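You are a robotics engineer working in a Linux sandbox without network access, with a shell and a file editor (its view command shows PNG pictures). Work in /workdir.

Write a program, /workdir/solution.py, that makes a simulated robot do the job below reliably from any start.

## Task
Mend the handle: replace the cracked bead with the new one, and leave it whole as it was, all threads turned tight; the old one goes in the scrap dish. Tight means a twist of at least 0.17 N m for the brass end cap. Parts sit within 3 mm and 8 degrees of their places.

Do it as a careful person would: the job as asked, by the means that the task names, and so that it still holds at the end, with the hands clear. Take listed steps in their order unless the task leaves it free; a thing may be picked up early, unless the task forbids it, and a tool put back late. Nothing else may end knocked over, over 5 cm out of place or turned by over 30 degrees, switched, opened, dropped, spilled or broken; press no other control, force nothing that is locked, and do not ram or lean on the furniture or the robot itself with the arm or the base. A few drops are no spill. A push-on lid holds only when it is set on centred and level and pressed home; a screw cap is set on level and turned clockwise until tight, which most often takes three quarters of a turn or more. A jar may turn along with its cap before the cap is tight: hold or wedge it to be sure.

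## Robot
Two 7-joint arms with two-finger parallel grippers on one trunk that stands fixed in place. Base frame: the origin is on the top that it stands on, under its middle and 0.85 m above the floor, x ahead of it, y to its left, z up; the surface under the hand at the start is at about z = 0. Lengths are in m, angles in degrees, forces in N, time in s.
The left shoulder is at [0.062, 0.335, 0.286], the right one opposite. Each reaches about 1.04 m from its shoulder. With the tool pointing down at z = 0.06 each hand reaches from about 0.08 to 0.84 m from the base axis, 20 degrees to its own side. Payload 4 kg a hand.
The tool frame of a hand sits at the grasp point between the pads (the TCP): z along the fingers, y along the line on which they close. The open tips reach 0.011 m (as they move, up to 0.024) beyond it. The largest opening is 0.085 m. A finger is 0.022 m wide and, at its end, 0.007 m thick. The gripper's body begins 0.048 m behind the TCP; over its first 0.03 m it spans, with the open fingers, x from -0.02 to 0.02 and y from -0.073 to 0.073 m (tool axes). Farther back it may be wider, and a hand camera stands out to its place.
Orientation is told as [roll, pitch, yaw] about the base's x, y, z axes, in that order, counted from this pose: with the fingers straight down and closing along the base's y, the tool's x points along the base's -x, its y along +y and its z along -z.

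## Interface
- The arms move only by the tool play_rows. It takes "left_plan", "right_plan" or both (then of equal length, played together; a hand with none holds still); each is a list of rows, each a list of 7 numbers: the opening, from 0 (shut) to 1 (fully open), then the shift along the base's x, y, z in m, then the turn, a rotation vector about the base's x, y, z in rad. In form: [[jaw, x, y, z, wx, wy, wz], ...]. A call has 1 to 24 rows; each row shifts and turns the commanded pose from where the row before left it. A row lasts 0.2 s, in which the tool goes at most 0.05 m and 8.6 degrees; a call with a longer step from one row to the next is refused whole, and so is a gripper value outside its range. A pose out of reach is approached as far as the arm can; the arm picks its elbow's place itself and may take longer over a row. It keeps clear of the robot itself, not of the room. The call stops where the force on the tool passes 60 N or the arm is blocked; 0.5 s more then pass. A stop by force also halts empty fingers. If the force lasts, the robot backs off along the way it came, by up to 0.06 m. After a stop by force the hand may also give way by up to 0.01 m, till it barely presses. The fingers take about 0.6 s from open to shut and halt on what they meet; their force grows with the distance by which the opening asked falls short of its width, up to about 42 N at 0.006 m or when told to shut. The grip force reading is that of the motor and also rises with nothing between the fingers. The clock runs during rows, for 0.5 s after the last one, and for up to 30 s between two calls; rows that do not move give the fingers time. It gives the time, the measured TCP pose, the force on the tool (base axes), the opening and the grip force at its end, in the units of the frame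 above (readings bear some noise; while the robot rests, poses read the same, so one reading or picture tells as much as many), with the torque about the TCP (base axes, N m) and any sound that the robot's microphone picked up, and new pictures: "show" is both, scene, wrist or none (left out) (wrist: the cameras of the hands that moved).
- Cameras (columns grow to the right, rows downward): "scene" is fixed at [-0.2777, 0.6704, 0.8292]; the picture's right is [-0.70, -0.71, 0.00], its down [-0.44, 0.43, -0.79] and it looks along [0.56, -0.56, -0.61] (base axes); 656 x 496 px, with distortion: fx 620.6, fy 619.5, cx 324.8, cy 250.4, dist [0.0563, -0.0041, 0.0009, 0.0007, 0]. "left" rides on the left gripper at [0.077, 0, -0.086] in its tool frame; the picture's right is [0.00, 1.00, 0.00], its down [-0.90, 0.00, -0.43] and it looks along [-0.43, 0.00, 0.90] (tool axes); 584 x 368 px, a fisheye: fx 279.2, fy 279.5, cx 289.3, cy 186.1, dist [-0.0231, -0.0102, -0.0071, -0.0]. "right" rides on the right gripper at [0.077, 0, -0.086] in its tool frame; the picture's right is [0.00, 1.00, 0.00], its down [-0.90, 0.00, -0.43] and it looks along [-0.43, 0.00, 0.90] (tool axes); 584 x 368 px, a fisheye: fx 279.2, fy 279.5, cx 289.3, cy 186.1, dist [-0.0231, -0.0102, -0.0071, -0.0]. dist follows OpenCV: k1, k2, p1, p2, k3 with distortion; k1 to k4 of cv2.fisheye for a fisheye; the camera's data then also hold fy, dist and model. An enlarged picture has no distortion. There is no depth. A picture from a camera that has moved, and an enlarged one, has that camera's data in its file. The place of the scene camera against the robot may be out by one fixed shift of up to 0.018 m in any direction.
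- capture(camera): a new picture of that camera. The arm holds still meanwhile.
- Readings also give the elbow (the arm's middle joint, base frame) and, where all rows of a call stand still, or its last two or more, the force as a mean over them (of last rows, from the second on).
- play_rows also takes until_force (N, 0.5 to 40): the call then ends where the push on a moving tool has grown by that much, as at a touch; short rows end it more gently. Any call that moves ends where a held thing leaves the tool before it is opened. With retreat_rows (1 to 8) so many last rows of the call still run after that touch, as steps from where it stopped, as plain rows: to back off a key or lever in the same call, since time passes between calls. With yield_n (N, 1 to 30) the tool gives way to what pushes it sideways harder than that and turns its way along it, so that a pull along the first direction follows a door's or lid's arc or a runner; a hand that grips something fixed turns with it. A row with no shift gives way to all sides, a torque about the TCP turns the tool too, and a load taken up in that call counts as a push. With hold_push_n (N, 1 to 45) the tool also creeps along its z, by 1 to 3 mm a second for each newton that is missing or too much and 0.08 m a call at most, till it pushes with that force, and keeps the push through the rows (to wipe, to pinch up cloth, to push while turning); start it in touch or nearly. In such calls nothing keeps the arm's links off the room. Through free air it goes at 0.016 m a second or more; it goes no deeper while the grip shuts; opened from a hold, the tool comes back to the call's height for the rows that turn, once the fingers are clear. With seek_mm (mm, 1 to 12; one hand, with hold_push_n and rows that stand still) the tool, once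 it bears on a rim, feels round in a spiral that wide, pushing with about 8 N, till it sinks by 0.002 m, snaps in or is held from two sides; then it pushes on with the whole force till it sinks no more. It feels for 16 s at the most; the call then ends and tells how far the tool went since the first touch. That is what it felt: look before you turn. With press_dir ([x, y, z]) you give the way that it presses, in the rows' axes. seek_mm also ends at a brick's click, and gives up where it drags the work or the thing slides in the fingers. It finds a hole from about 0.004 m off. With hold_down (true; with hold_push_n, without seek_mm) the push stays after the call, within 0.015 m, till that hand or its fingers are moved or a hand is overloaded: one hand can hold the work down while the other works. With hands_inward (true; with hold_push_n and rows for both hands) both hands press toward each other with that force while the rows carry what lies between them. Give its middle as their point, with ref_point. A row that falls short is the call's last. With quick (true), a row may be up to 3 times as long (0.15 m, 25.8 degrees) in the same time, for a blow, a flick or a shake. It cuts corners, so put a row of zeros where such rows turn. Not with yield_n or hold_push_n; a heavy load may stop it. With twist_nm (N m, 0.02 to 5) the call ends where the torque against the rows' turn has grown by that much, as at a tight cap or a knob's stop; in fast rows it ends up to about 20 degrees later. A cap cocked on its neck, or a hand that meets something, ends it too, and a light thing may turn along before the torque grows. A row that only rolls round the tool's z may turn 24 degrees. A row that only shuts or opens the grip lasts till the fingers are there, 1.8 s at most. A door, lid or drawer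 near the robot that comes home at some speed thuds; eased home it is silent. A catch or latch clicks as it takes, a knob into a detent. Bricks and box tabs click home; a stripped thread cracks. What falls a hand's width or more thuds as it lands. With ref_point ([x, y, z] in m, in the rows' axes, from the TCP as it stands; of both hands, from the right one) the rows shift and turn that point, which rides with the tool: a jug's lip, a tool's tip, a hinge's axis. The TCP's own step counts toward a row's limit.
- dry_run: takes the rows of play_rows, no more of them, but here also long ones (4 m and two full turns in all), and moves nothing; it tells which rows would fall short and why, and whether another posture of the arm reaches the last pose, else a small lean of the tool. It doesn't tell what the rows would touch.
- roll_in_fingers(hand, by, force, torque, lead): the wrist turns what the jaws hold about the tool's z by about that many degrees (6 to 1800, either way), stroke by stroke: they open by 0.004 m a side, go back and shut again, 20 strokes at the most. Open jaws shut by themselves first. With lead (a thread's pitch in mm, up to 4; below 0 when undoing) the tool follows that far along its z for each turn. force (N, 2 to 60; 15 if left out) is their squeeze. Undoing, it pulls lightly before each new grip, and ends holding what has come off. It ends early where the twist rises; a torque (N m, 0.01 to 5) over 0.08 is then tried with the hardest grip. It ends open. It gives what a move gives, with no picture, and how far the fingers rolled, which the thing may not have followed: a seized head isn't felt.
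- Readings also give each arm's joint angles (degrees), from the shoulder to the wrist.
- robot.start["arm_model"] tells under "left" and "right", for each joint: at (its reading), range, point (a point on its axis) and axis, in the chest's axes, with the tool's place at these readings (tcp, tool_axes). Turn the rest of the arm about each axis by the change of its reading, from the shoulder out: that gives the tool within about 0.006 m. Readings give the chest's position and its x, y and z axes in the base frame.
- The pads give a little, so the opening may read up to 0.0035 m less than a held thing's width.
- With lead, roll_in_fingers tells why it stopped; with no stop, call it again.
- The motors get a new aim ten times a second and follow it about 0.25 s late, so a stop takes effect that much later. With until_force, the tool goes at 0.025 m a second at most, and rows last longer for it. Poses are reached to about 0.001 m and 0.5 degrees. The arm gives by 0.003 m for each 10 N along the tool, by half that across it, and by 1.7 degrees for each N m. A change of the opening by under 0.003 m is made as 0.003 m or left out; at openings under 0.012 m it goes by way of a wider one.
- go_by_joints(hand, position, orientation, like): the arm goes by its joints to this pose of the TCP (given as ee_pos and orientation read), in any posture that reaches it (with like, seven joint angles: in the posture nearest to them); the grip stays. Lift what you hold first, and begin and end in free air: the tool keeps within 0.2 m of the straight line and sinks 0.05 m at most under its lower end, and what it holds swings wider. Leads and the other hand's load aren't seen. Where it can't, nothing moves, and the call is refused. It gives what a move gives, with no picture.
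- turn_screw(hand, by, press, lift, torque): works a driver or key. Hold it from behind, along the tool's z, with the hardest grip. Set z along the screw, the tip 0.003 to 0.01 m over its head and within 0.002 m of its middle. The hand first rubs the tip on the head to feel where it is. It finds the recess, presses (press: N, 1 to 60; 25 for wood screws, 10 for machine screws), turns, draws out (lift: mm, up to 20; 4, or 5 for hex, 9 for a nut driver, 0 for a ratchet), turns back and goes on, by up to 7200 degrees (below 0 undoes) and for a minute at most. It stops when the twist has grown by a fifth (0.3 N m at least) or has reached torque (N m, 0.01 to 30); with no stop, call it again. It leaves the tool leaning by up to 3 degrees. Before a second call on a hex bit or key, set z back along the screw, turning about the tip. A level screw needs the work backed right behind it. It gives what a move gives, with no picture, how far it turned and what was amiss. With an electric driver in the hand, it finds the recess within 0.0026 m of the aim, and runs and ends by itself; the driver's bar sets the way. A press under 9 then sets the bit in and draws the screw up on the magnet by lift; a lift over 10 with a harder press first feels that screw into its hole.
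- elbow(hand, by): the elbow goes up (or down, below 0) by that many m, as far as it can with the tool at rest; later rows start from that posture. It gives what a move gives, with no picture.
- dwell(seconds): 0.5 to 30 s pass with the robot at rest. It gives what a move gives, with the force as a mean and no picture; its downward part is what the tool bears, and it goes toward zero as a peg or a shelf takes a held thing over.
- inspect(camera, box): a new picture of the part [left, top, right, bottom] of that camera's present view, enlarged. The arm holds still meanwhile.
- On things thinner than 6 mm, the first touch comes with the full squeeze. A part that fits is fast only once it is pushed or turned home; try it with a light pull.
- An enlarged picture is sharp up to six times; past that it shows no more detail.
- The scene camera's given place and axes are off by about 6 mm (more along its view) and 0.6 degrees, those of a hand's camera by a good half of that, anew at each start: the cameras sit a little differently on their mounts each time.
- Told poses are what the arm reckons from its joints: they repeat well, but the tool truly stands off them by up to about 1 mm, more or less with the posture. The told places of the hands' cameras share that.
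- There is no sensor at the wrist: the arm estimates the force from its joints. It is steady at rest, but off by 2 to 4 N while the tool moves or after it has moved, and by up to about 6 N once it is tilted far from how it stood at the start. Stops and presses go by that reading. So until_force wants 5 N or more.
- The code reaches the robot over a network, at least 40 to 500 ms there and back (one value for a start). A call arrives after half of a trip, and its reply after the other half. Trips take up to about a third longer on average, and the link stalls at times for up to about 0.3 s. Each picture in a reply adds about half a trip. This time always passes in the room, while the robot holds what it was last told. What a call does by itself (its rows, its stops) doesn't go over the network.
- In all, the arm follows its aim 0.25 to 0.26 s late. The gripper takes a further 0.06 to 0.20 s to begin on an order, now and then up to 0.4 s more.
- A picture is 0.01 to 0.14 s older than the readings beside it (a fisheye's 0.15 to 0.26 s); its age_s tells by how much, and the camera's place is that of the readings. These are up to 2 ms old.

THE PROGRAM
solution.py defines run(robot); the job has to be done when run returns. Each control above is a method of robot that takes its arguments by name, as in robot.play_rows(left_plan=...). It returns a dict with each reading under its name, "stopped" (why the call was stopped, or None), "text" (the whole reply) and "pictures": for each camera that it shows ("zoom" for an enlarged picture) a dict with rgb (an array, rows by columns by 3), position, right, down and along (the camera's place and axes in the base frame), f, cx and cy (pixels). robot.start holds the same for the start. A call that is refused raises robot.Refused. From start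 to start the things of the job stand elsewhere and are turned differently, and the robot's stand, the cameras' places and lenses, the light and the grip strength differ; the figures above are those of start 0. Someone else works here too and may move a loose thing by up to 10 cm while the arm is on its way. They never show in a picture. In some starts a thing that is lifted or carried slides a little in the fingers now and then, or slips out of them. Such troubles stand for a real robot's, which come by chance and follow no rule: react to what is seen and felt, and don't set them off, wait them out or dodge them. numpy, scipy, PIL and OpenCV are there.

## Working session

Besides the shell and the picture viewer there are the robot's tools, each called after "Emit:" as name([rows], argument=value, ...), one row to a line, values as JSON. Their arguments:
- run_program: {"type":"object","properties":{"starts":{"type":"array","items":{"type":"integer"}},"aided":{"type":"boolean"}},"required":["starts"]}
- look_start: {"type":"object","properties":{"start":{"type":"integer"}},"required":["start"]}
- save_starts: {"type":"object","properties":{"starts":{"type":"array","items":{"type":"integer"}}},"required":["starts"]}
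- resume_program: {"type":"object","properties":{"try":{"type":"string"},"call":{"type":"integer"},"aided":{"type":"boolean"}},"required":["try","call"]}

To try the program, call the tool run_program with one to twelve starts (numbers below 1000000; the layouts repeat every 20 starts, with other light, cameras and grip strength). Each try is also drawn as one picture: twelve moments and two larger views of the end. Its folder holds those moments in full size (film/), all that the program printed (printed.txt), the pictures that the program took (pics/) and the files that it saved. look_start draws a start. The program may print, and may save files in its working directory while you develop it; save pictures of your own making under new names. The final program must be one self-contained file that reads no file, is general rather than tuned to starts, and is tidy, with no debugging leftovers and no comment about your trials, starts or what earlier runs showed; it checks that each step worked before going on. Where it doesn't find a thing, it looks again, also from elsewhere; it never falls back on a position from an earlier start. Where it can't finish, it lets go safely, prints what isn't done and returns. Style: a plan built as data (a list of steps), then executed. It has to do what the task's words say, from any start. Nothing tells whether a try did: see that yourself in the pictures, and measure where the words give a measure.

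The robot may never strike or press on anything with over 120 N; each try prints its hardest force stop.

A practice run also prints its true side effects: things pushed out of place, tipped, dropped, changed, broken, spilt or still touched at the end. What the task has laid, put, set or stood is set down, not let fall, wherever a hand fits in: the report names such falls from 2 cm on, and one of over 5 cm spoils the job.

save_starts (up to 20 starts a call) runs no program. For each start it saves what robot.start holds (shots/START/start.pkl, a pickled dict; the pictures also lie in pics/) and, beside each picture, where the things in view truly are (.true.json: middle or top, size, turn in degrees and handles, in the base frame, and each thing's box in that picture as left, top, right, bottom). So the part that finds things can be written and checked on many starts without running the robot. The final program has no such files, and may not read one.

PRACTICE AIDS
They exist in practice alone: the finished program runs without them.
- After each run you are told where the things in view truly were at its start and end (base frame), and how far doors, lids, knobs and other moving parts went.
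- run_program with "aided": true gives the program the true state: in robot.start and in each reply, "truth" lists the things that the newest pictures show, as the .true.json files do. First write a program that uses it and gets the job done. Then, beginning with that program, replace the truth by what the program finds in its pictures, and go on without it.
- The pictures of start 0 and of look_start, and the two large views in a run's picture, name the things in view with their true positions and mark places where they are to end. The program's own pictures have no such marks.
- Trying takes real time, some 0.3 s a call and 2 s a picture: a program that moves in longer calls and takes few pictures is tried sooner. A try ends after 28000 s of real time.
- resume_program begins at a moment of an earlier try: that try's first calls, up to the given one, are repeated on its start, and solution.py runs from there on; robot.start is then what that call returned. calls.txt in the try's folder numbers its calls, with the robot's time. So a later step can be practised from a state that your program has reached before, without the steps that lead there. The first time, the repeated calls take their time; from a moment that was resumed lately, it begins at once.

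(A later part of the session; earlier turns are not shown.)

View /workdir/view/a.png

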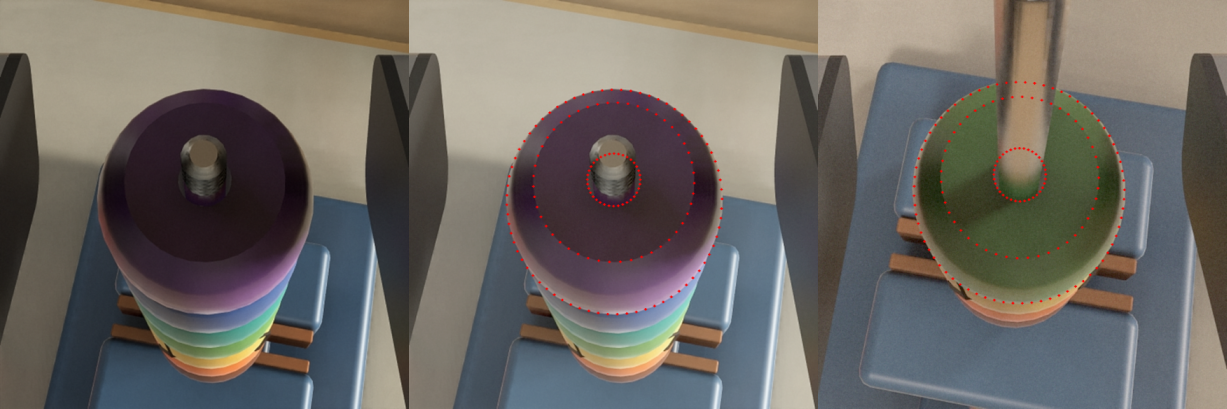

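```bash
cd /workdir; ls; wc -l src/*.py; cat mk.sh
```

```text
__pycache__
dev.py
exp
mk.sh
pics
runs
shots
solution.py
src
src_v1
start0
tools.py
view
  163 src/a_geometry.py
   28 src/b_parts.py
  106 src/c_fit.py
   66 src/d_shapes.py
   63 src/e_colours.py
  151 src/f_arm.py
  127 src/g_room.py
  122 src/h_pilot.py
  196 src/i_eyes.py
  321 src/j_job.py
   48 src/k_plan.py
 1391 total
#!/bin/sh
# dev build (with hooks); "mk.sh clean" builds the final file
cd /workdir
if [ "$1" = clean ]; then cat src/*.py > solution.py; else cat src/*.py exp/hooks.py $1 > solution.py; fi
python3 -m py_compile solution.py && wc -l solution.py
```

```bash
cd /workdir; cat src/a_*.py src/b_*.py src/c_*.py src/d_*.py src/e_*.py
```

```text
"""Mend a bead handle: swap its cracked bead for the new one and screw the end cap back on tight.

The job is a list of steps (see make_plan) that Job carries out one by one. Every part is
located by fitting its known outline to enlarged pictures of the hand's camera, and every step
checks its own outcome before the next one begins. Lengths are in metres, angles in degrees.
"""
from dataclasses import dataclass

import cv2
import numpy as np
from scipy.spatial.transform import Rotation

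UP = np.array([0.0, 0.0, 1.0])
FLAT = np.array([1.0, 1.0, 0.0])


class Trouble(Exception):
    """A try at a step did not work out."""


# ---------------------------------------------------------------- geometry

def norm(v):
    return np.linalg.norm(v, axis=-1)


def unit(v):
    v = np.asarray(v, float)
    return v / (norm(v)[..., None] + 1e-12)


def angle(a, b):
    return np.degrees(np.arccos(np.clip(np.sum(unit(a) * unit(b), -1), -1, 1)))


def angle_about(axis, a, b):
    """The signed angle from a to b, both square to the axis."""
    return np.degrees(np.arctan2(np.sum(np.cross(a, b) * axis, -1), np.sum(a * b, -1)))


def turn(axis, degrees):
    return Rotation.from_rotvec(unit(axis) * np.radians(degrees)).as_matrix()


def turn_onto(a, b):
    """The smallest rotation that takes direction a to direction b."""
    return turn(np.cross(a, b), angle(a, b))


def turn_between(rot_a, rot_b):
    """The rotation vector (rad, base axes) from one orientation to another."""
    return Rotation.from_matrix(rot_b @ rot_a.T).as_rotvec()


def frame_along(axis):
    """Some frame whose z is the given axis."""
    z = unit(axis)
    x = unit(np.cross(np.eye(3)[np.argmin(np.abs(z))], z))
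    return np.column_stack([x, np.cross(z, x), z])


def tool_frame(heading, lean):
    """Fingers leaning from straight down toward a heading; with lean > 0 the camera is on top."""
    return turn(UP, heading) @ turn([0, -1, 0], lean) @ np.diag([1.0, -1.0, -1.0])


def circle(radius, height, count):
    a = np.linspace(0, 2 * np.pi, count, endpoint=False)
    return np.column_stack([radius * np.cos(a), radius * np.sin(a), np.full(count, height)])


def line(a, b, count):
    return np.linspace(np.asarray(a, float), np.asarray(b, float), count)


@dataclass
class Pose:
    """A place and an orientation; a fitted pose also tells how much of its outline was found."""
    at: np.ndarray
    frame: np.ndarray
    score: float = 0.0

    @property
    def axis(self):
        return self.frame[..., 2]

    def moved(self, shift):
        return Pose(self.at + shift, self.frame)

    def at_height(self, z):
        return Pose(self.at * FLAT + z * UP, self.frame)

    def place(self, points):
        return self.at + points @ self.frame.T

    def inverse(self):
        return Pose(-self.at @ self.frame, self.frame.T)

    def __matmul__(self, other):
        return Pose(self.place(other.at), self.frame @ other.frame, other.score)


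class Camera:
    """A picture with its camera's model; origin, if given, replaces the camera's told place."""

    def __init__(self, picture, origin=None):
        self.rgb = picture["rgb"]
        self.size = np.array(self.rgb.shape[1::-1])
        self.origin = np.asarray(picture["position"] if origin is None else origin, float)
        self.axes = np.array([picture[k] for k in ("right", "down", "along")], float)
        self.focal = np.array([picture["f"], picture.get("fy", picture["f"])])
        self.middle = np.array([picture["cx"], picture["cy"]])
        self.model = picture.get("model")
        self.dist = np.asarray(picture.get("dist", np.zeros(5)), float)

    def project(self, points):
        local = (np.asarray(points) - self.origin) @ self.axes.T
        k = self.dist
        if self.model == "fisheye":
            off_axis = norm(local[..., :2]) + 1e-12
            t = np.arctan2(off_axis, local[..., 2])
            bent = np.where(t < 1.3, t * np.polyval([*k[3::-1], 1], t * t), 10)
            flat = local[..., :2] * (bent / off_axis)[..., None]
        else:
            flat = local[..., :2] / np.maximum(local[..., 2:], 1e-3)
            if self.model:
                r2 = np.minimum(np.sum(flat ** 2, -1), 2)
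                flat = flat * np.polyval([k[4], k[1], k[0], 1], r2)[..., None]
        return self.middle + self.focal * flat

    def ray(self, pixel):
        flat = ((np.asarray(pixel, float) - self.middle) / self.focal).reshape(1, 1, 2)
        if self.model == "fisheye":
            flat = cv2.fisheye.undistortPoints(flat, np.eye(3), self.dist[:4])
        elif self.model:
            flat = cv2.undistortPoints(flat, np.eye(3), self.dist)
        return unit(np.append(flat.ravel(), 1) @ self.axes)

    def on_level(self, pixel, z):
        """Where a pixel's ray meets the level z; far away if it never does."""
        ray = self.ray(pixel)
        return self.origin + ray * (z - self.origin[2]) / min(ray[2], -1e-3)

    def scale(self, point):
        """Pixels per metre at a point."""
        local = (point - self.origin) @ self.axes.T
        return self.focal[0] / (norm(local) if self.model == "fisheye" else max(local[2], 1e-3))

    def shows(self, points, margin=0):
        pixels = self.project(points)
        return np.all((pixels >= margin) & (pixels <= self.size - 1 - margin), -1)

    def sample(self, image, points):
        """An image of this picture's size, read where the points appear; zero outside it."""
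        return sample(image, self.project(points))


def sample(image, pixels):
    grid = pixels.reshape(-1, pixels.shape[-2], 2).astype(np.float32)
    values = cv2.remap(image, grid, None, cv2.INTER_LINEAR)
    return values.reshape(pixels.shape[:-1] + image.shape[2:])


# ---------------------------------------------------------------- the parts

CAP, CRACKED, NEW, DISH = "end cap", "cracked bead", "new bead", "scrap dish"
HANDLE = ["brown bead", "orange bead", CRACKED, "green bead", "teal bead", "blue bead", "purple bead"]
HUES = {"brown bead": (20, 12), "orange bead": (21, 8), CRACKED: (42, 9), NEW: (46, 9),    # middle, spread
        "green bead": (100, 24), "teal bead": (170, 18), "blue bead": (219, 15), "purple bead": (281, 24),
        CAP: (41, 8), DISH: (3, 9)}

BEAD_HEIGHT, BEAD_RADIUS, BEAD_FACE, BEAD_BORE = 0.021, 0.0135, 0.0094, 0.0031
BEAD_PROFILE = [(BEAD_FACE, 0.0105), (0.01235, 0.0068), (0.01325, 0.0034), (BEAD_RADIUS, 0.0)]
CAP_RADIUS, CAP_WALL = 0.01257, 0.0097
CAP_RING_RADIUS, CAP_RING_WIRE, CAP_RING_MIDDLE = 0.00795, 0.00215, 0.01846
ROD_RADIUS, ROD_TOP, STACK_FOOT = 0.0025, 0.229, 0.0707
BOARD_HALF, BOARD_TOP = np.array([0.21, 0.11]), 0.009
VICE_HALF, VICE_TOP = np.array([0.047, 0.06]), 0.066
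DISH_HALF, DISH_FLOOR, DISH_RIM = 0.045, 0.004, 0.02
CAP_SEAT = STACK_FOOT + len(HANDLE) * BEAD_HEIGHT + CAP_WALL / 2
LEDGE = ROD_TOP - 0.0095    # where the rod's thread ends and a bead's foot may catch
THREAD_PITCH = 0.8          # mm per turn
THREAD_TURN = 1464          # degrees from where the cap's thread catches to where it is tight
THREAD_LENGTH = THREAD_PITCH * THREAD_TURN / 360 / 1000


def seat_height(index):
    """The height of the middle of the bead with this number on the rod."""
    return STACK_FOOT + (index + 0.5) * BEAD_HEIGHT


# ---------------------------------------------------------------- fitting outlines to pictures

class Edges:
    """Lays the outline of a known shape onto the edges of an enlarged picture.

    A shape is a function (camera, pose) -> (points on its visible edges, their tangents).
    """

    def __init__(self, camera, near):
        self.camera = camera
        self.mm = camera.scale(near) / 1000
        smooth = cv2.GaussianBlur(np.sqrt(camera.rgb.astype(np.float32) + 4), (0, 0), 1.4)
        self.dx, self.dy = (cv2.Sobel(smooth, cv2.CV_32F, i, 1 - i, scale=1 / 8) for i in (1, 0))
        self.grain = 2.5 * np.median(norm(self.dx)) + 0.02

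    def outline(self, shape, pose):
        points, tangents = shape(self.camera, pose)
        pixels = self.camera.project(points)
        along = unit(self.camera.project(points + 1e-5 * tangents) - pixels)
        return points, pixels, along[:, ::-1] * [1, -1]

    def slope(self, pixels, normals):
        """How steeply the colour changes across, rather than along, an outline."""
        dx, dy = sample(self.dx, pixels), sample(self.dy, pixels)
        nx, ny = normals[:, :1], normals[:, 1:]
        return np.maximum(norm(dx * nx + dy * ny) - 0.7 * norm(dx * ny - dy * nx), 0)

    def support(self, slope):
        return slope ** 2 / (slope ** 2 + self.grain ** 2)

    def slide(self, shape, pose, reach_mm, count=3):
        """The best few places for the outline when it is only slid across the picture."""
        _, pixels, normals = self.outline(shape, pose)
        steps = np.arange(-reach_mm * self.mm, reach_mm * self.mm + 1, 3.0)
        shifts = np.stack(np.meshgrid(steps, steps), -1).reshape(-1, 2)
        scores = self.support(self.slope(pixels + shifts[:, None], normals)).mean(1)
        found = []
        for _ in range(count):
            shift = shifts[np.argmax(scores)]
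            scores[norm(shifts - shift) < self.mm] = -1
            found.append(pose.moved(shift @ self.camera.axes[:2] / self.mm / 1000))
        return found

    def refine(self, shape, pose, spread, swing=0.0, start_mm=0.7):
        """Move and turn a shape onto the nearest edges.

        spread (m, per base axis) and swing (degrees, about the shape's own axes) say how far
        from its given pose the shape is expected to be.
        """
        doubt = np.concatenate([np.ones(3) * spread, np.ones(3) * np.radians(swing)]) + 1e-9
        change = np.zeros(6)
        now = pose
        for width in np.geomspace(max(start_mm * self.mm, 1.5), 1.5, 9):
            points, pixels, normals = self.outline(shape, now)
            offset, weight = self.nearest_edges(pixels, normals, width)
            motions = [*np.eye(3), *(np.cross(a, points - now.at) for a in now.frame.T)]
            jacobian = np.column_stack([
                np.sum((self.camera.project(points + 1e-5 * m) - pixels) * normals, 1) / 1e-5
                for m in motions]) * doubt
            weighted = jacobian.T * weight / (2.0 * width) ** 2
            change += doubt * np.linalg.solve(weighted @ jacobian + np.eye(6),
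                                              weighted @ offset - change / doubt)
            now = Pose(pose.at + change[:3], pose.frame @ Rotation.from_rotvec(change[3:]).as_matrix())
        _, pixels, normals = self.outline(shape, now)
        now.score = float(self.nearest_edges(pixels, normals, 1.8)[1].mean())
        return now

    def nearest_edges(self, pixels, normals, width):
        """For each outline point: the offset to its likeliest edge, and that edge's weight."""
        reach = int(2.5 * width) + 2
        offsets = np.arange(-reach, reach + 1.0)
        slope = self.slope(pixels + offsets[:, None, None] * normals, normals)
        before, here, after = slope[:-2], slope[1:-1], slope[2:]
        peak = (here >= before) & (here > after)
        place = offsets[1:-1, None] + peak * 0.5 * (before - after) / np.minimum(before - 2 * here + after, -1e-9)
        weight = peak * self.support(here) * np.exp(-0.5 * (place / width) ** 2)
        chosen = np.argmax(weight * np.sqrt(here), 0), np.arange(len(pixels))
        return place[chosen], weight[chosen]


def best(poses):
    return max(poses, key=lambda pose: pose.score)


def silhouette(camera, cloud, count):
    """Evenly spaced points, with tangents, around the outline of a convex body."""
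    pixels = camera.project(cloud).astype(np.float32)
    hull = cv2.convexHull(pixels, returnPoints=False).ravel()
    hull = np.append(hull, hull[0])
    run = np.append(0, np.cumsum(norm(np.diff(pixels[hull], axis=0))))
    at = np.linspace(0, run[-1], count, endpoint=False)
    return loop(np.column_stack([np.interp(at, run, cloud[hull, k]) for k in range(3)]))


def loop(points):
    return points, unit(np.roll(points, -1, 0) - np.roll(points, 1, 0))


def joined(*edges):
    return tuple(np.concatenate(column) for column in zip(*edges))


def kept(edge, mask):
    return edge[0][mask], edge[1][mask]


BEAD_CLOUD = np.concatenate([circle(r, s * h, 48) for r, h in BEAD_PROFILE for s in (1, -1)])
TIP_CLOUD = np.concatenate([circle(r, -d, 32) for r, d in ((0.0015, 0), (ROD_RADIUS, 0.0018), (ROD_RADIUS, 0.02))])


def bead_shape(camera, pose):
    """A bead about its middle: its outline, and the rim and bore of the face that shows."""
    facing = unit(camera.origin - pose.at) @ pose.axis
    face = np.sign(facing) * BEAD_HEIGHT / 2
    edges = [silhouette(camera, pose.place(BEAD_CLOUD), 72)]
    if abs(facing) > 0.25:
        edges += [loop(pose.place(circle(r, face, n))) for r, n in ((BEAD_FACE, 48), (BEAD_BORE, 36))]
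    return joined(*edges)


def tip_shape(camera, pose):
    """The end of the rod, about the middle of its top."""
    outline = silhouette(camera, pose.place(TIP_CLOUD), 100)
    return joined(kept(outline, (pose.at - outline[0]) @ pose.axis < 0.01), loop(pose.place(circle(0.0015, 0, 16))))


def cap_shape(camera, pose):
    """The cap about the middle of its twelve-sided wall; its ring lies in the frame's xz plane."""
    eye = pose.inverse().place(camera.origin)
    corners = circle(CAP_RADIUS, 0, 12)
    edges = []
    for a, b in zip(corners, np.roll(corners, 1, 0)):
        points, tangents = line(a, b, 9)[1:-1], np.tile(unit(b - a), (7, 1))
        wall_shows = (eye - a) @ (a + b) > 0
        for side in (1, -1):
            if wall_shows or side * eye[2] > 0:
                edges.append((points + side * CAP_WALL / 2 * UP, tangents))
    wire, along = (v[:, [0, 2, 1]] for v in loop(circle(CAP_RING_RADIUS, 0, 28)))
    wire = wire + CAP_RING_MIDDLE * UP
    across = unit(np.cross(along, eye - wire))
    body = joined(*edges)
    gaps = np.cross(unit(body[0] - eye)[:, None], wire - eye)
    edges = [kept(body, norm(gaps).min(1) > 1.2 * CAP_RING_WIRE)]
    edges += [kept((wire + s * CAP_RING_WIRE * across, along), wire[:, 2] > CAP_RING_MIDDLE - 0.005) for s in (1, -1)]
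    points, tangents = joined(*edges)
    return pose.place(points), tangents @ pose.frame.T


def finger_shape(opening, sides):
    """The edges of the half-open fingertips that the hand's camera sees, about the TCP."""
    x, back, corner, tip, rubber, thick = 0.0109, -0.0147, 0.0194, 0.0228, 0.0015, 0.0066
    strokes = [((x, rubber, back + 0.001), (x, rubber, corner - 0.002), 20),
               ((x, thick, back + 0.001), (x, thick, corner - 0.002), 20),
               ((-x, 0, back + 0.002), (-x, 0, corner - 0.003), 20),
               ((x, 0.002, back), (x, 0.006, back), 10), ((x, 0.001, corner), (x, 0.006, corner), 10),
               ((-x, 0.0003, back), (-x, 0.002, back), 4),
               ((0.007, 0, tip), (-0.005, 0, tip), 10), ((0.009, 0, back), (-0.009, 0, back), 10)]
    one = joined(*((line(a, b, n) + [0, opening / 2, 0], np.tile(unit(np.subtract(b, a)), (n, 1)))
                   for a, b, n in strokes))
    points, tangents = joined(*(tuple(v * [1, side, 1] for v in one) for side in sides))
    return lambda camera, pose: (pose.place(points), tangents @ pose.frame.T)


def fit_fingers(camera, tool, opening):
    """Where the tool seems to be in a picture: both fingers are found together, then fitted singly."""
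    edges, both = Edges(camera, tool.at), finger_shape(opening, (1, -1))
    starts = [tool.moved(depth * camera.axes[2]) for depth in np.arange(-0.012, 0.013, 0.003)]
    rough = best(edges.refine(both, near, 0.005) for start in starts for near in edges.slide(both, start, 12, 1))
    left, right = (edges.refine(finger_shape(opening, [side]), rough, 0.005, start_mm=0.4) for side in (1, -1))
    return Pose((left.at + right.at) / 2, tool.frame, min(left.score, right.score))


# ---------------------------------------------------------------- finding things by their colour

def hsv(camera):
    return cv2.cvtColor(cv2.GaussianBlur(camera.rgb, (0, 0), 0.7).astype(np.float32) / 255, cv2.COLOR_RGB2HSV)


def tint(camera, part):
    """How strongly each pixel has a part's colour, from 0 to 1."""
    hue, saturation, value = cv2.split(hsv(camera))
    middle, spread = HUES[part]
    off = (hue - middle + 180) % 360 - 180
    return np.exp(-0.5 * (off / spread) ** 2) * saturation * np.clip(value / 0.15, 0, 1)


def grid(middle, reach, step):
    steps = np.arange(-reach, reach + step / 2, step)
    return middle + np.stack([*np.meshgrid(steps, steps), np.zeros((len(steps),) * 2)], -1)


def find_handle(camera, beads):
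    """The foot of the upright line along which the beads' colours follow each other."""
    feet = grid(np.array([0.35, 0.0, 0.0]), 0.75, 0.003)
    sides = feet + unit((camera.origin - feet) * FLAT) * 0.012 + 0.004 * UP
    match = np.exp(np.mean([np.log(0.03 + camera.sample(tint(camera, bead), sides + seat_height(i) * UP))
                            for i, bead in enumerate(beads)], 0))
    match = cv2.GaussianBlur(match, (0, 0), 1.3)
    return Pose(feet.reshape(-1, 3)[np.argmax(match)], np.eye(3), float(match.max()))


def find_blobs(camera, image, middle, reach, radius, count=1):
    """The places, level with and around middle, where bright patches of this radius lie."""
    places = grid(middle, reach, radius / 4)
    inside = [camera.sample(image, places + v @ camera.axes) for v in circle(0.55 * radius, 0, 6)]
    around = [camera.sample(image, places + v @ camera.axes) for v in circle(1.7 * radius, 0, 10)]
    contrast = cv2.GaussianBlur(np.mean(inside, 0) - np.quantile(around, 0.7, axis=0).astype(np.float32), (0, 0), 1)
    found = []
    for _ in range(count):
        peak = np.unravel_index(np.argmax(contrast), contrast.shape)
        found.append(Pose(places[peak], np.eye(3), float(contrast[peak])))
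        contrast[norm(places - places[peak]) < 2 * radius] = -1
    return found


def find_rectangle(camera, image, near, half):
    """The level rectangle near a point whose border best parts an image's bright from its dark."""
    corners = np.array([[1, 1, 0], [-1, 1, 0], [-1, -1, 0], [1, -1, 0]])
    border = np.concatenate([line(a, b, 17)[1:-1] for a, b in zip(corners, np.roll(corners, 1, 0))])
    middles = grid(near, 0.012, 0.002).reshape(-1, 1, 3)
    found = []
    for yaw in range(0, 180, 2):
        frame = turn(UP, yaw)
        points = [middles + (border * np.append(half + grow, 0)) @ frame.T for grow in (-0.006, -0.002, 0.002, 0.006)]
        values = [camera.sample(image, p) for p in points]
        contrast = ((values[0] + values[1] - values[2] - values[3]) / 2 * camera.shows(points[3])).mean(1)
        found.append(Pose(middles[np.argmax(contrast), 0], frame, float(contrast.max())))
    return best(found)


def greyness(camera):
    _, saturation, value = cv2.split(hsv(camera))
    return np.clip(0.5 - saturation, 0, 1) * (value > 0.25)
```

```bash
cd /workdir; cat src/f_*.py src/g_*.py src/h_*.py
```

```text
# ---------------------------------------------------------------- one arm with its hand and camera

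FULL_OPENING, OPEN, NARROW, SHUT = 0.085, 0.042, 0.036, 0.0
BRISK, STEADY, SLOW, CREEP = 0.035, 0.02, 0.012, 0.002    # metres per row
TOUCH = 6                                                 # N
HIGH_ELBOW = 0.55
SWINGS = range(-45, 46, 15)                               # of the elbow, from its highest place


class Arm:
    def __init__(self, robot, hand):
        self.robot, self.hand = robot, hand
        self.jaw = 1.0
        self.note(robot.start)
        self.lens, self.first_tool = Camera(robot.start["pictures"][hand]), self.tool
        self.eye = self.tool.inverse() @ Pose(self.lens.origin, self.lens.axes.T)
        model = robot.start["arm_model"][hand]
        chain = np.array([*(model["point"][i] for i in (1, 3, 5)), model["tcp"]])
        self.shoulder = robot.start["chest position"] + chain[0] @ robot.start["chest axes"]
        self.upper_arm, self.forearm, self.hand_length = norm(np.diff(chain, axis=0))
        self.easy_joints = [*model["at"][:6], 0.0]

    def note(self, reply):
        turned = Rotation.from_euler("xyz", reply[f"{self.hand}_orientation"], degrees=True).as_matrix()
        self.tool = Pose(np.array(reply[f"{self.hand}_ee_pos"], float), turned @ tool_frame(180, 0))
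        self.opening = reply[f"{self.hand}_opening"]
        self.elbow_height = reply[f"{self.hand}_elbow"][2]
        return reply

    def rows(self, poses, pace, degrees=8.0):
        """Rows from the measured pose through the poses, with a rest at each."""
        rows, here = [], self.tool
        for pose in poses:
            step = np.append(pose.at - here.at, turn_between(here.frame, pose.frame))
            count = int(max(norm(step[:3]) / pace, np.degrees(norm(step[3:])) / degrees)) + 1
            rows += [[self.jaw, *(step / count).tolist()]] * count + self.still(1)
            here = pose
        return rows

    def still(self, count):
        return [[self.jaw, 0, 0, 0, 0, 0, 0]] * count

    def play(self, rows, **options):
        """Play rows and tell why they stopped early, if they did."""
        for first in range(0, len(rows), 24):
            plan = {f"{self.hand}_plan": rows[first:first + 24]}
            stopped = self.note(self.robot.play_rows(**plan, **options))["stopped"]
            if stopped:
                return stopped
        return None

    def move(self, *poses, pace=BRISK):
        stopped = self.play(self.rows(poses, pace) + self.still(1))
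        if stopped or norm(self.tool.at - poses[-1].at) > 0.008:
            raise Trouble(stopped or "the hand did not get where it was sent")

    def feel(self, pose, pace=CREEP, force=TOUCH):
        """Go toward a pose as far as the way is free, and tell whether something was met."""
        return self.play(self.rows([pose], pace), until_force=force) is not None

    def seek(self):
        """Bear down lightly and feel round until what is held sinks."""
        self.play(self.still(3), hold_push_n=TOUCH, press_dir=[0, 0, -1], seek_mm=3)

    def set_jaws(self, opening):
        self.jaw = opening / FULL_OPENING
        self.play(self.still(1))

    def roll(self, **options):
        """Turn what is between the fingers; tells how far they rolled and why they stopped."""
        reply = self.note(self.robot.roll_in_fingers(hand=self.hand, **options))
        return abs(reply["fingers rolled"]), reply["stopped"] or ""

    def keep_elbow_high(self):
        if self.elbow_height < HIGH_ELBOW:
            self.note(self.robot.elbow(hand=self.hand, by=HIGH_ELBOW + 0.1 - self.elbow_height))

    def park(self):
        """Draw the hand up and back to its own shoulder."""
        swing = turn_onto((self.tool.at - self.shoulder) * FLAT, [1, 0, 0])
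        rest = Pose(self.shoulder + [0.26, 0, 0.22], swing @ self.tool.frame)
        self.play(self.rows([self.tool.at_height(rest.at[2])], BRISK))
        self.move(rest)

    def verdict(self, poses):
        """What a dry run says of the way through these poses."""
        return self.robot.dry_run(**{f"{self.hand}_plan": self.rows(poses, 4.0, 360.0)})["text"]

    def reaches(self, poses):
        return "fall short" not in self.verdict(poses)

    def go_by_joints(self, pose):
        orientation = Rotation.from_matrix(pose.frame @ tool_frame(180, 0)).as_euler("xyz", degrees=True)
        self.note(self.robot.go_by_joints(hand=self.hand, position=pose.at.tolist(),
                                          orientation=orientation.tolist(), like=self.easy_joints))

    def view(self):
        return Camera(self.robot.capture(camera=self.hand)["pictures"][self.hand], self.tool.place(self.eye.at))

    def zoom(self, point, half):
        """An enlarged picture of a square, 2 * half wide, around a point."""
        point = self.lens.origin + (self.tool @ self.eye).inverse().place(point) @ self.lens.axes
        reach = min(half * self.lens.scale(point), self.lens.size[1] / 2)
        middle = np.clip(self.lens.project(point), reach, self.lens.size - reach)
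        box = np.round([*(middle - reach), *(middle + reach)]).astype(int).tolist()
        return Camera(self.robot.inspect(camera=self.hand, box=box)["pictures"]["zoom"], self.tool.place(self.eye.at))

    def calibrate(self):
        """Find how the camera really sits on the hand, from where it sees the half-open fingers."""
        self.set_jaws(OPEN)
        self.play(self.still(2))
        seen = fit_fingers(self.zoom(self.tool.at, 0.042), self.tool, self.opening)
        if seen.score > 0.6:
            self.eye = self.eye.moved((self.tool.at - seen.at) @ self.tool.frame)
        return seen.score > 0.6

    def posture(self, tools, swing):
        """For tool poses: the wrist, the elbow and the elbow's axis, about the shoulder.

        The elbow is taken to be swung sideways from its highest place by so many degrees.
        """
        wrist = tools.at - self.hand_length * tools.axis - self.shoulder
        out, span = unit(wrist), norm(wrist)[..., None]
        level = unit(np.cross(UP, out))
        hinge = np.cos(np.radians(swing)) * level + np.sin(np.radians(swing)) * np.cross(out, level)
        along = np.clip((self.upper_arm ** 2 - self.forearm ** 2 + span ** 2) / (2 * span), 0, self.upper_arm)
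        return wrist, along * out + np.sqrt(self.upper_arm ** 2 - along ** 2) * np.cross(out, hinge), hinge

    def joints(self, tools, swing):
        """For tool poses: the elbow's bend, the forearm's twist, the wrist's bend and the hand's roll."""
        wrist, elbow, hinge = self.posture(tools, swing)
        forearm = unit(wrist - elbow)
        wrist_hinge = unit(np.cross(forearm, tools.axis))
        return np.stack([angle(elbow, forearm), angle_about(forearm, hinge, wrist_hinge), angle(forearm, tools.axis),
                         angle_about(tools.axis, wrist_hinge, -tools.frame[..., 1])], -1)

    def strain(self, tools):
        """Near 0 in the middle of the joints' ranges, and 1 or more where one of them ends."""
        costs = []
        for swing in SWINGS:
            share = (self.joints(tools, swing) - [80, 0, 65, 0]) / [58, 150, 46, 168]
            costs.append(np.sum(0.15 * share ** 2 + share ** 12, -1) + (swing / 70) ** 2)
        return np.min(costs, 0)

    def forearm_points(self, tools):
        """For tool poses: points that the lower half of the forearm may pass through."""
        postures = [self.posture(tools, swing) for swing in SWINGS[::2]]
        return self.shoulder + np.stack([wrist + share * (elbow - wrist) for wrist, elbow, _ in postures
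                                         for share in (0.15, 0.3, 0.45)], 1)


# ---------------------------------------------------------------- the room that the hand has

CLEAR_RADIUS, CLUTTER_TOP = 0.37, 0.42    # farther from the vice, other things may stand on the bench


@dataclass
class Prism:
    """An upright obstacle: a rectangle grown by a radius, or a wall along its border."""
    pose: Pose
    half: tuple
    radius: float
    low: float
    high: float
    hollow: bool = False

    def beside(self, points):
        """The level distance from the rectangle's border, below 0 inside it."""
        over = np.abs(((points - self.pose.at) @ self.pose.frame)[..., :2]) - self.half
        return norm(np.maximum(over, 0)) + np.minimum(over.max(-1), 0)

    def distance(self, points):
        beside = self.beside(points)
        beside = (np.abs(beside) if self.hollow else beside) - self.radius
        above = np.maximum(points[..., 2] - self.high, self.low - points[..., 2])
        return np.hypot(np.maximum(beside, 0), np.maximum(above, 0)) + np.minimum(np.maximum(beside, above), 0)


def post(at, radius, high):
    return Prism(Pose(np.array([at[0], at[1], 0.0]), np.eye(3)), (0, 0), radius, -1, high)


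FIXTURES = [post((0, 0), 3, 0), post((0, 0), 0.048, 0.04), post((0, 0), 0.024, 0.8),    # bench, trunk
            Prism(Pose(np.array([-0.015, 0, 0]), np.eye(3)), (0.085, 0.027), 0, 0.04, 0.11),
            post((0.06, 0.33), 0.05, 0.35), post((0.06, -0.33), 0.05, 0.35)]            # the arms' columns


def hand_balls(opening):
    """The hand as balls about the TCP: x, y, z, radius and the room that each likes to have."""
    y = opening / 2
    side = [(x, y + 0.0035, z, 0.0035, 0.003) for x in (-0.0075, 0.0075) for z in (0.0175, 0.008, -0.002, -0.011)]
    side += [(x, y + 0.0035, 0.0208, 0.0035, 0.003) for x in (-0.003, 0.003)]
    side += [(0, y + 0.015, -0.022, 0.014, 0.008), (0, y + 0.021, -0.042, 0.017, 0.01), (0, 0.048, -0.07, 0.02, 0.012),
             (0, 0.017, -0.07, 0.022, 0.012), (0.058, 0.027, -0.152, 0.024, 0.02)]
    middle = [(0.081, 0, -0.098, 0.025, 0.015), (0.05, 0, -0.11, 0.018, 0.015), (-0.04, 0, -0.098, 0.024, 0.015)]
    middle += [(0, 0, z, 0.04, 0.025) for z in (-0.115, -0.145, -0.18, -0.22, -0.265)] + [(0, 0, -0.31, 0.052, 0.03)]
    return np.concatenate([side, np.array(side) * [1, -1, 1, 1, 1], middle])


def stacked(poses):
    return Pose(np.array([pose.at for pose in poses]), np.array([pose.frame for pose in poses]))


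class Room:
    """What is known of where things are."""

    def __init__(self):
        self.rod = self.board = self.dish = None
        self.threaded = [*HANDLE, CAP]
        self.loose = {}

    def knows(self, part):
        return part in self.threaded or part in self.loose

    def forget(self, part):
        self.threaded = [other for other in self.threaded if other != part]
        self.loose.pop(part, None)

    def board_prism(self):
        return Prism(self.board, BOARD_HALF, 0, -1, BOARD_TOP)

    def in_dish(self, point):
        return np.abs(self.dish.inverse().place(point)[:2]).max() < DISH_HALF - 0.006

    def level(self, point):
        """The height of what lies under a point: the bench, the board or the dish's floor."""
        if self.in_dish(point):
            return BOARD_TOP * (self.board_prism().beside(self.dish.at) < 0) + DISH_FLOOR
        return BOARD_TOP * (self.board_prism().beside(point) < 0)

    def obstacles(self, target):
        """All that the hand must keep off, which the target part is not."""
        found = [*FIXTURES, post(self.rod.at, ROD_RADIUS, ROD_TOP)]
        below = self.threaded[:self.threaded.index(target)] if target in self.threaded else self.threaded
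        found.append(post(self.rod.at, BEAD_RADIUS, seat_height(len(below) - 1) + 0.026 * (CAP in below)))
        if self.board:
            found += [self.board_prism(), Prism(Pose(self.rod.at, self.board.frame), VICE_HALF, 0, -1, VICE_TOP)]
            floor = self.level(self.dish.at)
            found += [Prism(self.dish, (DISH_HALF - 0.002,) * 2, 0.003, -1, floor - DISH_FLOOR + DISH_RIM, hollow=True),
                      Prism(self.dish, (DISH_HALF,) * 2, 0, -1, floor)]
        for part, pose in self.loose.items():
            if part != target:
                found.append(post(pose.at, 0.016, pose.at[2] + (0.03 if part == CAP else BEAD_RADIUS)))
        return found

    def free_spots(self):
        """Places on the board where a part can wait, away from everything else."""
        spots = self.board.place(grid(np.zeros(3), 0.207, 0.023).reshape(-1, 3))
        gaps = [prism.distance(spots + 0.006 * UP) - 0.035 for prism in self.obstacles(None) if prism.high > 0.015]
        gaps += [norm((spots - pose.at) * FLAT) - (0.07 if part == NEW else 0.045) for part, pose in self.loose.items()]
        gaps += [-self.board_prism().beside(spots) - 0.016, norm((spots - self.dish.at) * FLAT) - 0.08]
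        return spots[np.min(gaps, 0) > 0]

    def dish_spots(self):
        """Free places on the dish's floor: its middle, or else those around it."""
        middle = self.dish.at_height(self.level(self.dish.at)).at
        spots = [middle, *(middle + circle(0.006, 0, 6))]
        if any(self.in_dish(pose.at) for pose in self.loose.values()):
            spots = middle + circle(0.02, 0, 12)
        return [spot for spot in spots if all(norm((spot - pose.at) * FLAT) > 0.03 for pose in self.loose.values())]

    def nearness_to_handle(self, forearms):
        """For each forearm, given as points: 0 if it is well clear of the handle, 1 at a touch."""
        gap = post(self.rod.at, BEAD_RADIUS, CAP_SEAT + 0.03).distance(forearms).min(1) - 0.05
        return np.maximum(1 - gap / 0.05, 0)

    def crowding(self, tools, opening, target):
        """For each tool pose: how tight it is (0 with room to spare, 1 at a touch), and how far it
        reaches in among things that were not looked at."""
        balls = hand_balls(opening)
        centres = tools.at[:, None] + np.einsum("nij,kj->nki", tools.frame, balls[:, :3])
        gap = np.min([prism.distance(centres) for prism in self.obstacles(target)], 0) - balls[:, 3]
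        tight = np.max(np.maximum(1 - gap / balls[:, 4], 0), 1)
        beyond = norm((centres - self.rod.at) * FLAT) + balls[:, 3] - CLEAR_RADIUS
        risk = np.max(np.maximum(np.minimum(beyond, CLUTTER_TOP + balls[:, 3] - centres[..., 2]), 0), 1)
        return tight, risk


# ---------------------------------------------------------------- choosing poses and ways

TRAVEL_HEIGHT = 0.30
WORKING_LEANS = (50, 55, 60, 65)    # of the fingers against a bead's bore, so that the rod passes the hand
ANY_LEANS = range(0, 125, 5)
HEADINGS = range(0, 360, 10)


def raised(tool):
    return tool.moved(np.maximum(TRAVEL_HEIGHT - tool.at[..., 2:], 0) * UP)


def bench_way(tool):
    """The way in to a pose on the bench: by one to look from and one just above it."""
    over = tool.moved(0.015 * UP)
    return [over.moved(-0.08 * tool.axis), over, tool]


def rod_way(tool):
    return [raised(tool), tool]


def grip_point(part, frame):
    """Where a part should lie between the pads, so that their lowest corner stays off the bench."""
    return np.array([0, 0, 0.0115]) - (0.0095 if part == CAP else 0.0065) * unit(frame[2] * [1, 0, 1])


def grasps(part, pose, lean):
    """Tool poses that take a part across its axis, with the fingers at a given lean to that axis."""
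    ends = [pose.axis] if part == CAP else [pose.axis, -pose.axis]
    about_axis = np.array([tool_frame(heading, lean) for heading in HEADINGS])
    frames = [frame for end in ends for frame in frame_along(end) @ about_axis if frame[2, 2] < -0.35]
    return [Pose(pose.at - frame @ grip_point(part, frame), frame) for frame in frames]


def holding(grip, frame, at, lying=False):
    """The tool pose, turned least from a frame, that has the held part at a point, upright or lying."""
    axis = frame @ grip.axis
    frame = turn_onto(axis, axis * FLAT if lying else UP) @ frame
    return Pose(at - frame @ grip.at, frame)


def all_round(tool, point, headings=HEADINGS):
    """A tool pose, swung about the upright through a point."""
    return [Pose(point + swing @ (tool.at - point), swing @ tool.frame) for swing in (turn(UP, h) for h in headings)]


def placings(part, grip, frame, spots, lying):
    """Tool poses that rest a held part on any of the spots, or as near above as the fingertips allow."""
    tool = holding(grip, frame, middle_height(part, lying) * UP, lying)
    tips = np.array([ball for ball in hand_balls(OPEN) if ball[2] > 0])
    tool = tool.moved(max(0.0015 - np.min(tool.place(tips[:, :3])[:, 2] - tips[:, 3]), 0) * UP)
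    return [swung.moved(spot) for swung in all_round(tool, np.zeros(3), HEADINGS[::2]) for spot in spots]


class Pilot:
    """Takes one arm through the room."""

    def __init__(self, arm, room):
        self.arm, self.room = arm, room

    def costs(self, options, way, target, opening=OPEN):
        """How awkward each tool pose is, with its way in; infinite where the hand would touch something."""
        stops = way(stacked(options))
        stops = [raised(stops[0]), *stops]
        samples = [a.moved((b.at - a.at) * share) for a, b in zip(stops, stops[1:]) for share in (0.4, 0.7, 1.0)]
        tight, risk = np.max([self.room.crowding(tools, opening, target) for tools in samples], 0)
        tight = np.maximum(tight, self.room.nearness_to_handle(self.arm.forearm_points(stops[-1])))
        strain = np.max([self.arm.strain(tools) for tools in stops], 0)
        distance = norm((stops[-1].at - self.arm.tool.at) * FLAT)
        twist = norm(turn_between(self.arm.first_tool.frame, stops[-1].frame))
        return np.where(tight < 1.15, strain + 3 * tight ** 2 + risk / 0.03 + distance / 0.4 + twist / 2.5, np.inf)

    def choose(self, options, way, target=None, extra=0.0, opening=OPEN):
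        """The easiest of these tool poses whose way in is clear and in reach, or None."""
        if not options:
            return None
        costs = self.costs(options, way, target, opening) + extra
        by_joints = None
        for tool in [options[i] for i in np.argsort(costs)[:8] if costs[i] < 30]:
            for route in self.routes(way(tool)[0]):
                verdict = self.arm.verdict(route + way(tool)[1:])
                if "fall short" not in verdict:
                    return tool
                if "another posture" in verdict:
                    by_joints = by_joints or tool
        return by_joints

    def routes(self, goal):
        """Ways to a goal over the handle's top: the straight one, and one that unwinds the wrist."""
        here = self.arm.tool
        if norm((goal.at - here.at) * FLAT) < 0.025 and norm(turn_between(here.frame, goal.frame)) < 0.3:
            return [[goal]]
        first, last = raised(here), raised(goal)
        middle = (first.at + last.at) / 2
        unwound = Pose(middle, turn_onto([1, 0, 0], (middle - self.arm.shoulder) * FLAT) @ tool_frame(0, 0))
        return [[first, last, goal], [first, unwound, last, goal]]

    def travel(self, goal):
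        route = next((route for route in self.routes(goal) if self.arm.reaches(route)), None)
        if route is None:
            self.arm.move(raised(self.arm.tool).moved(0.05 * UP))
            self.arm.go_by_joints(raised(goal).moved(0.05 * UP))
        elif len(route) > 1:
            self.arm.move(*route[:-1])
            self.arm.keep_elbow_high()
        self.arm.move(goal)

    def vantage(self, point, leans, used=()):
        """Go where the hand's camera looks straight at a point, from another side than the used ones."""
        options = []
        for frame in (tool_frame(heading, lean) for heading in HEADINGS for lean in leans):
            eye, along = frame @ self.arm.eye.at, frame @ self.arm.eye.axis
            distance = (TRAVEL_HEIGHT + 0.02 + eye[2] - point[2]) / -along[2]
            if all(norm(turn_between(frame, other.frame)) > 0.8 for other in used):
                options.append(Pose(point - distance * along - eye, frame))
        tool = self.choose(options, lambda tools: [tools])
        if tool:
            self.travel(tool)
        return tool
```

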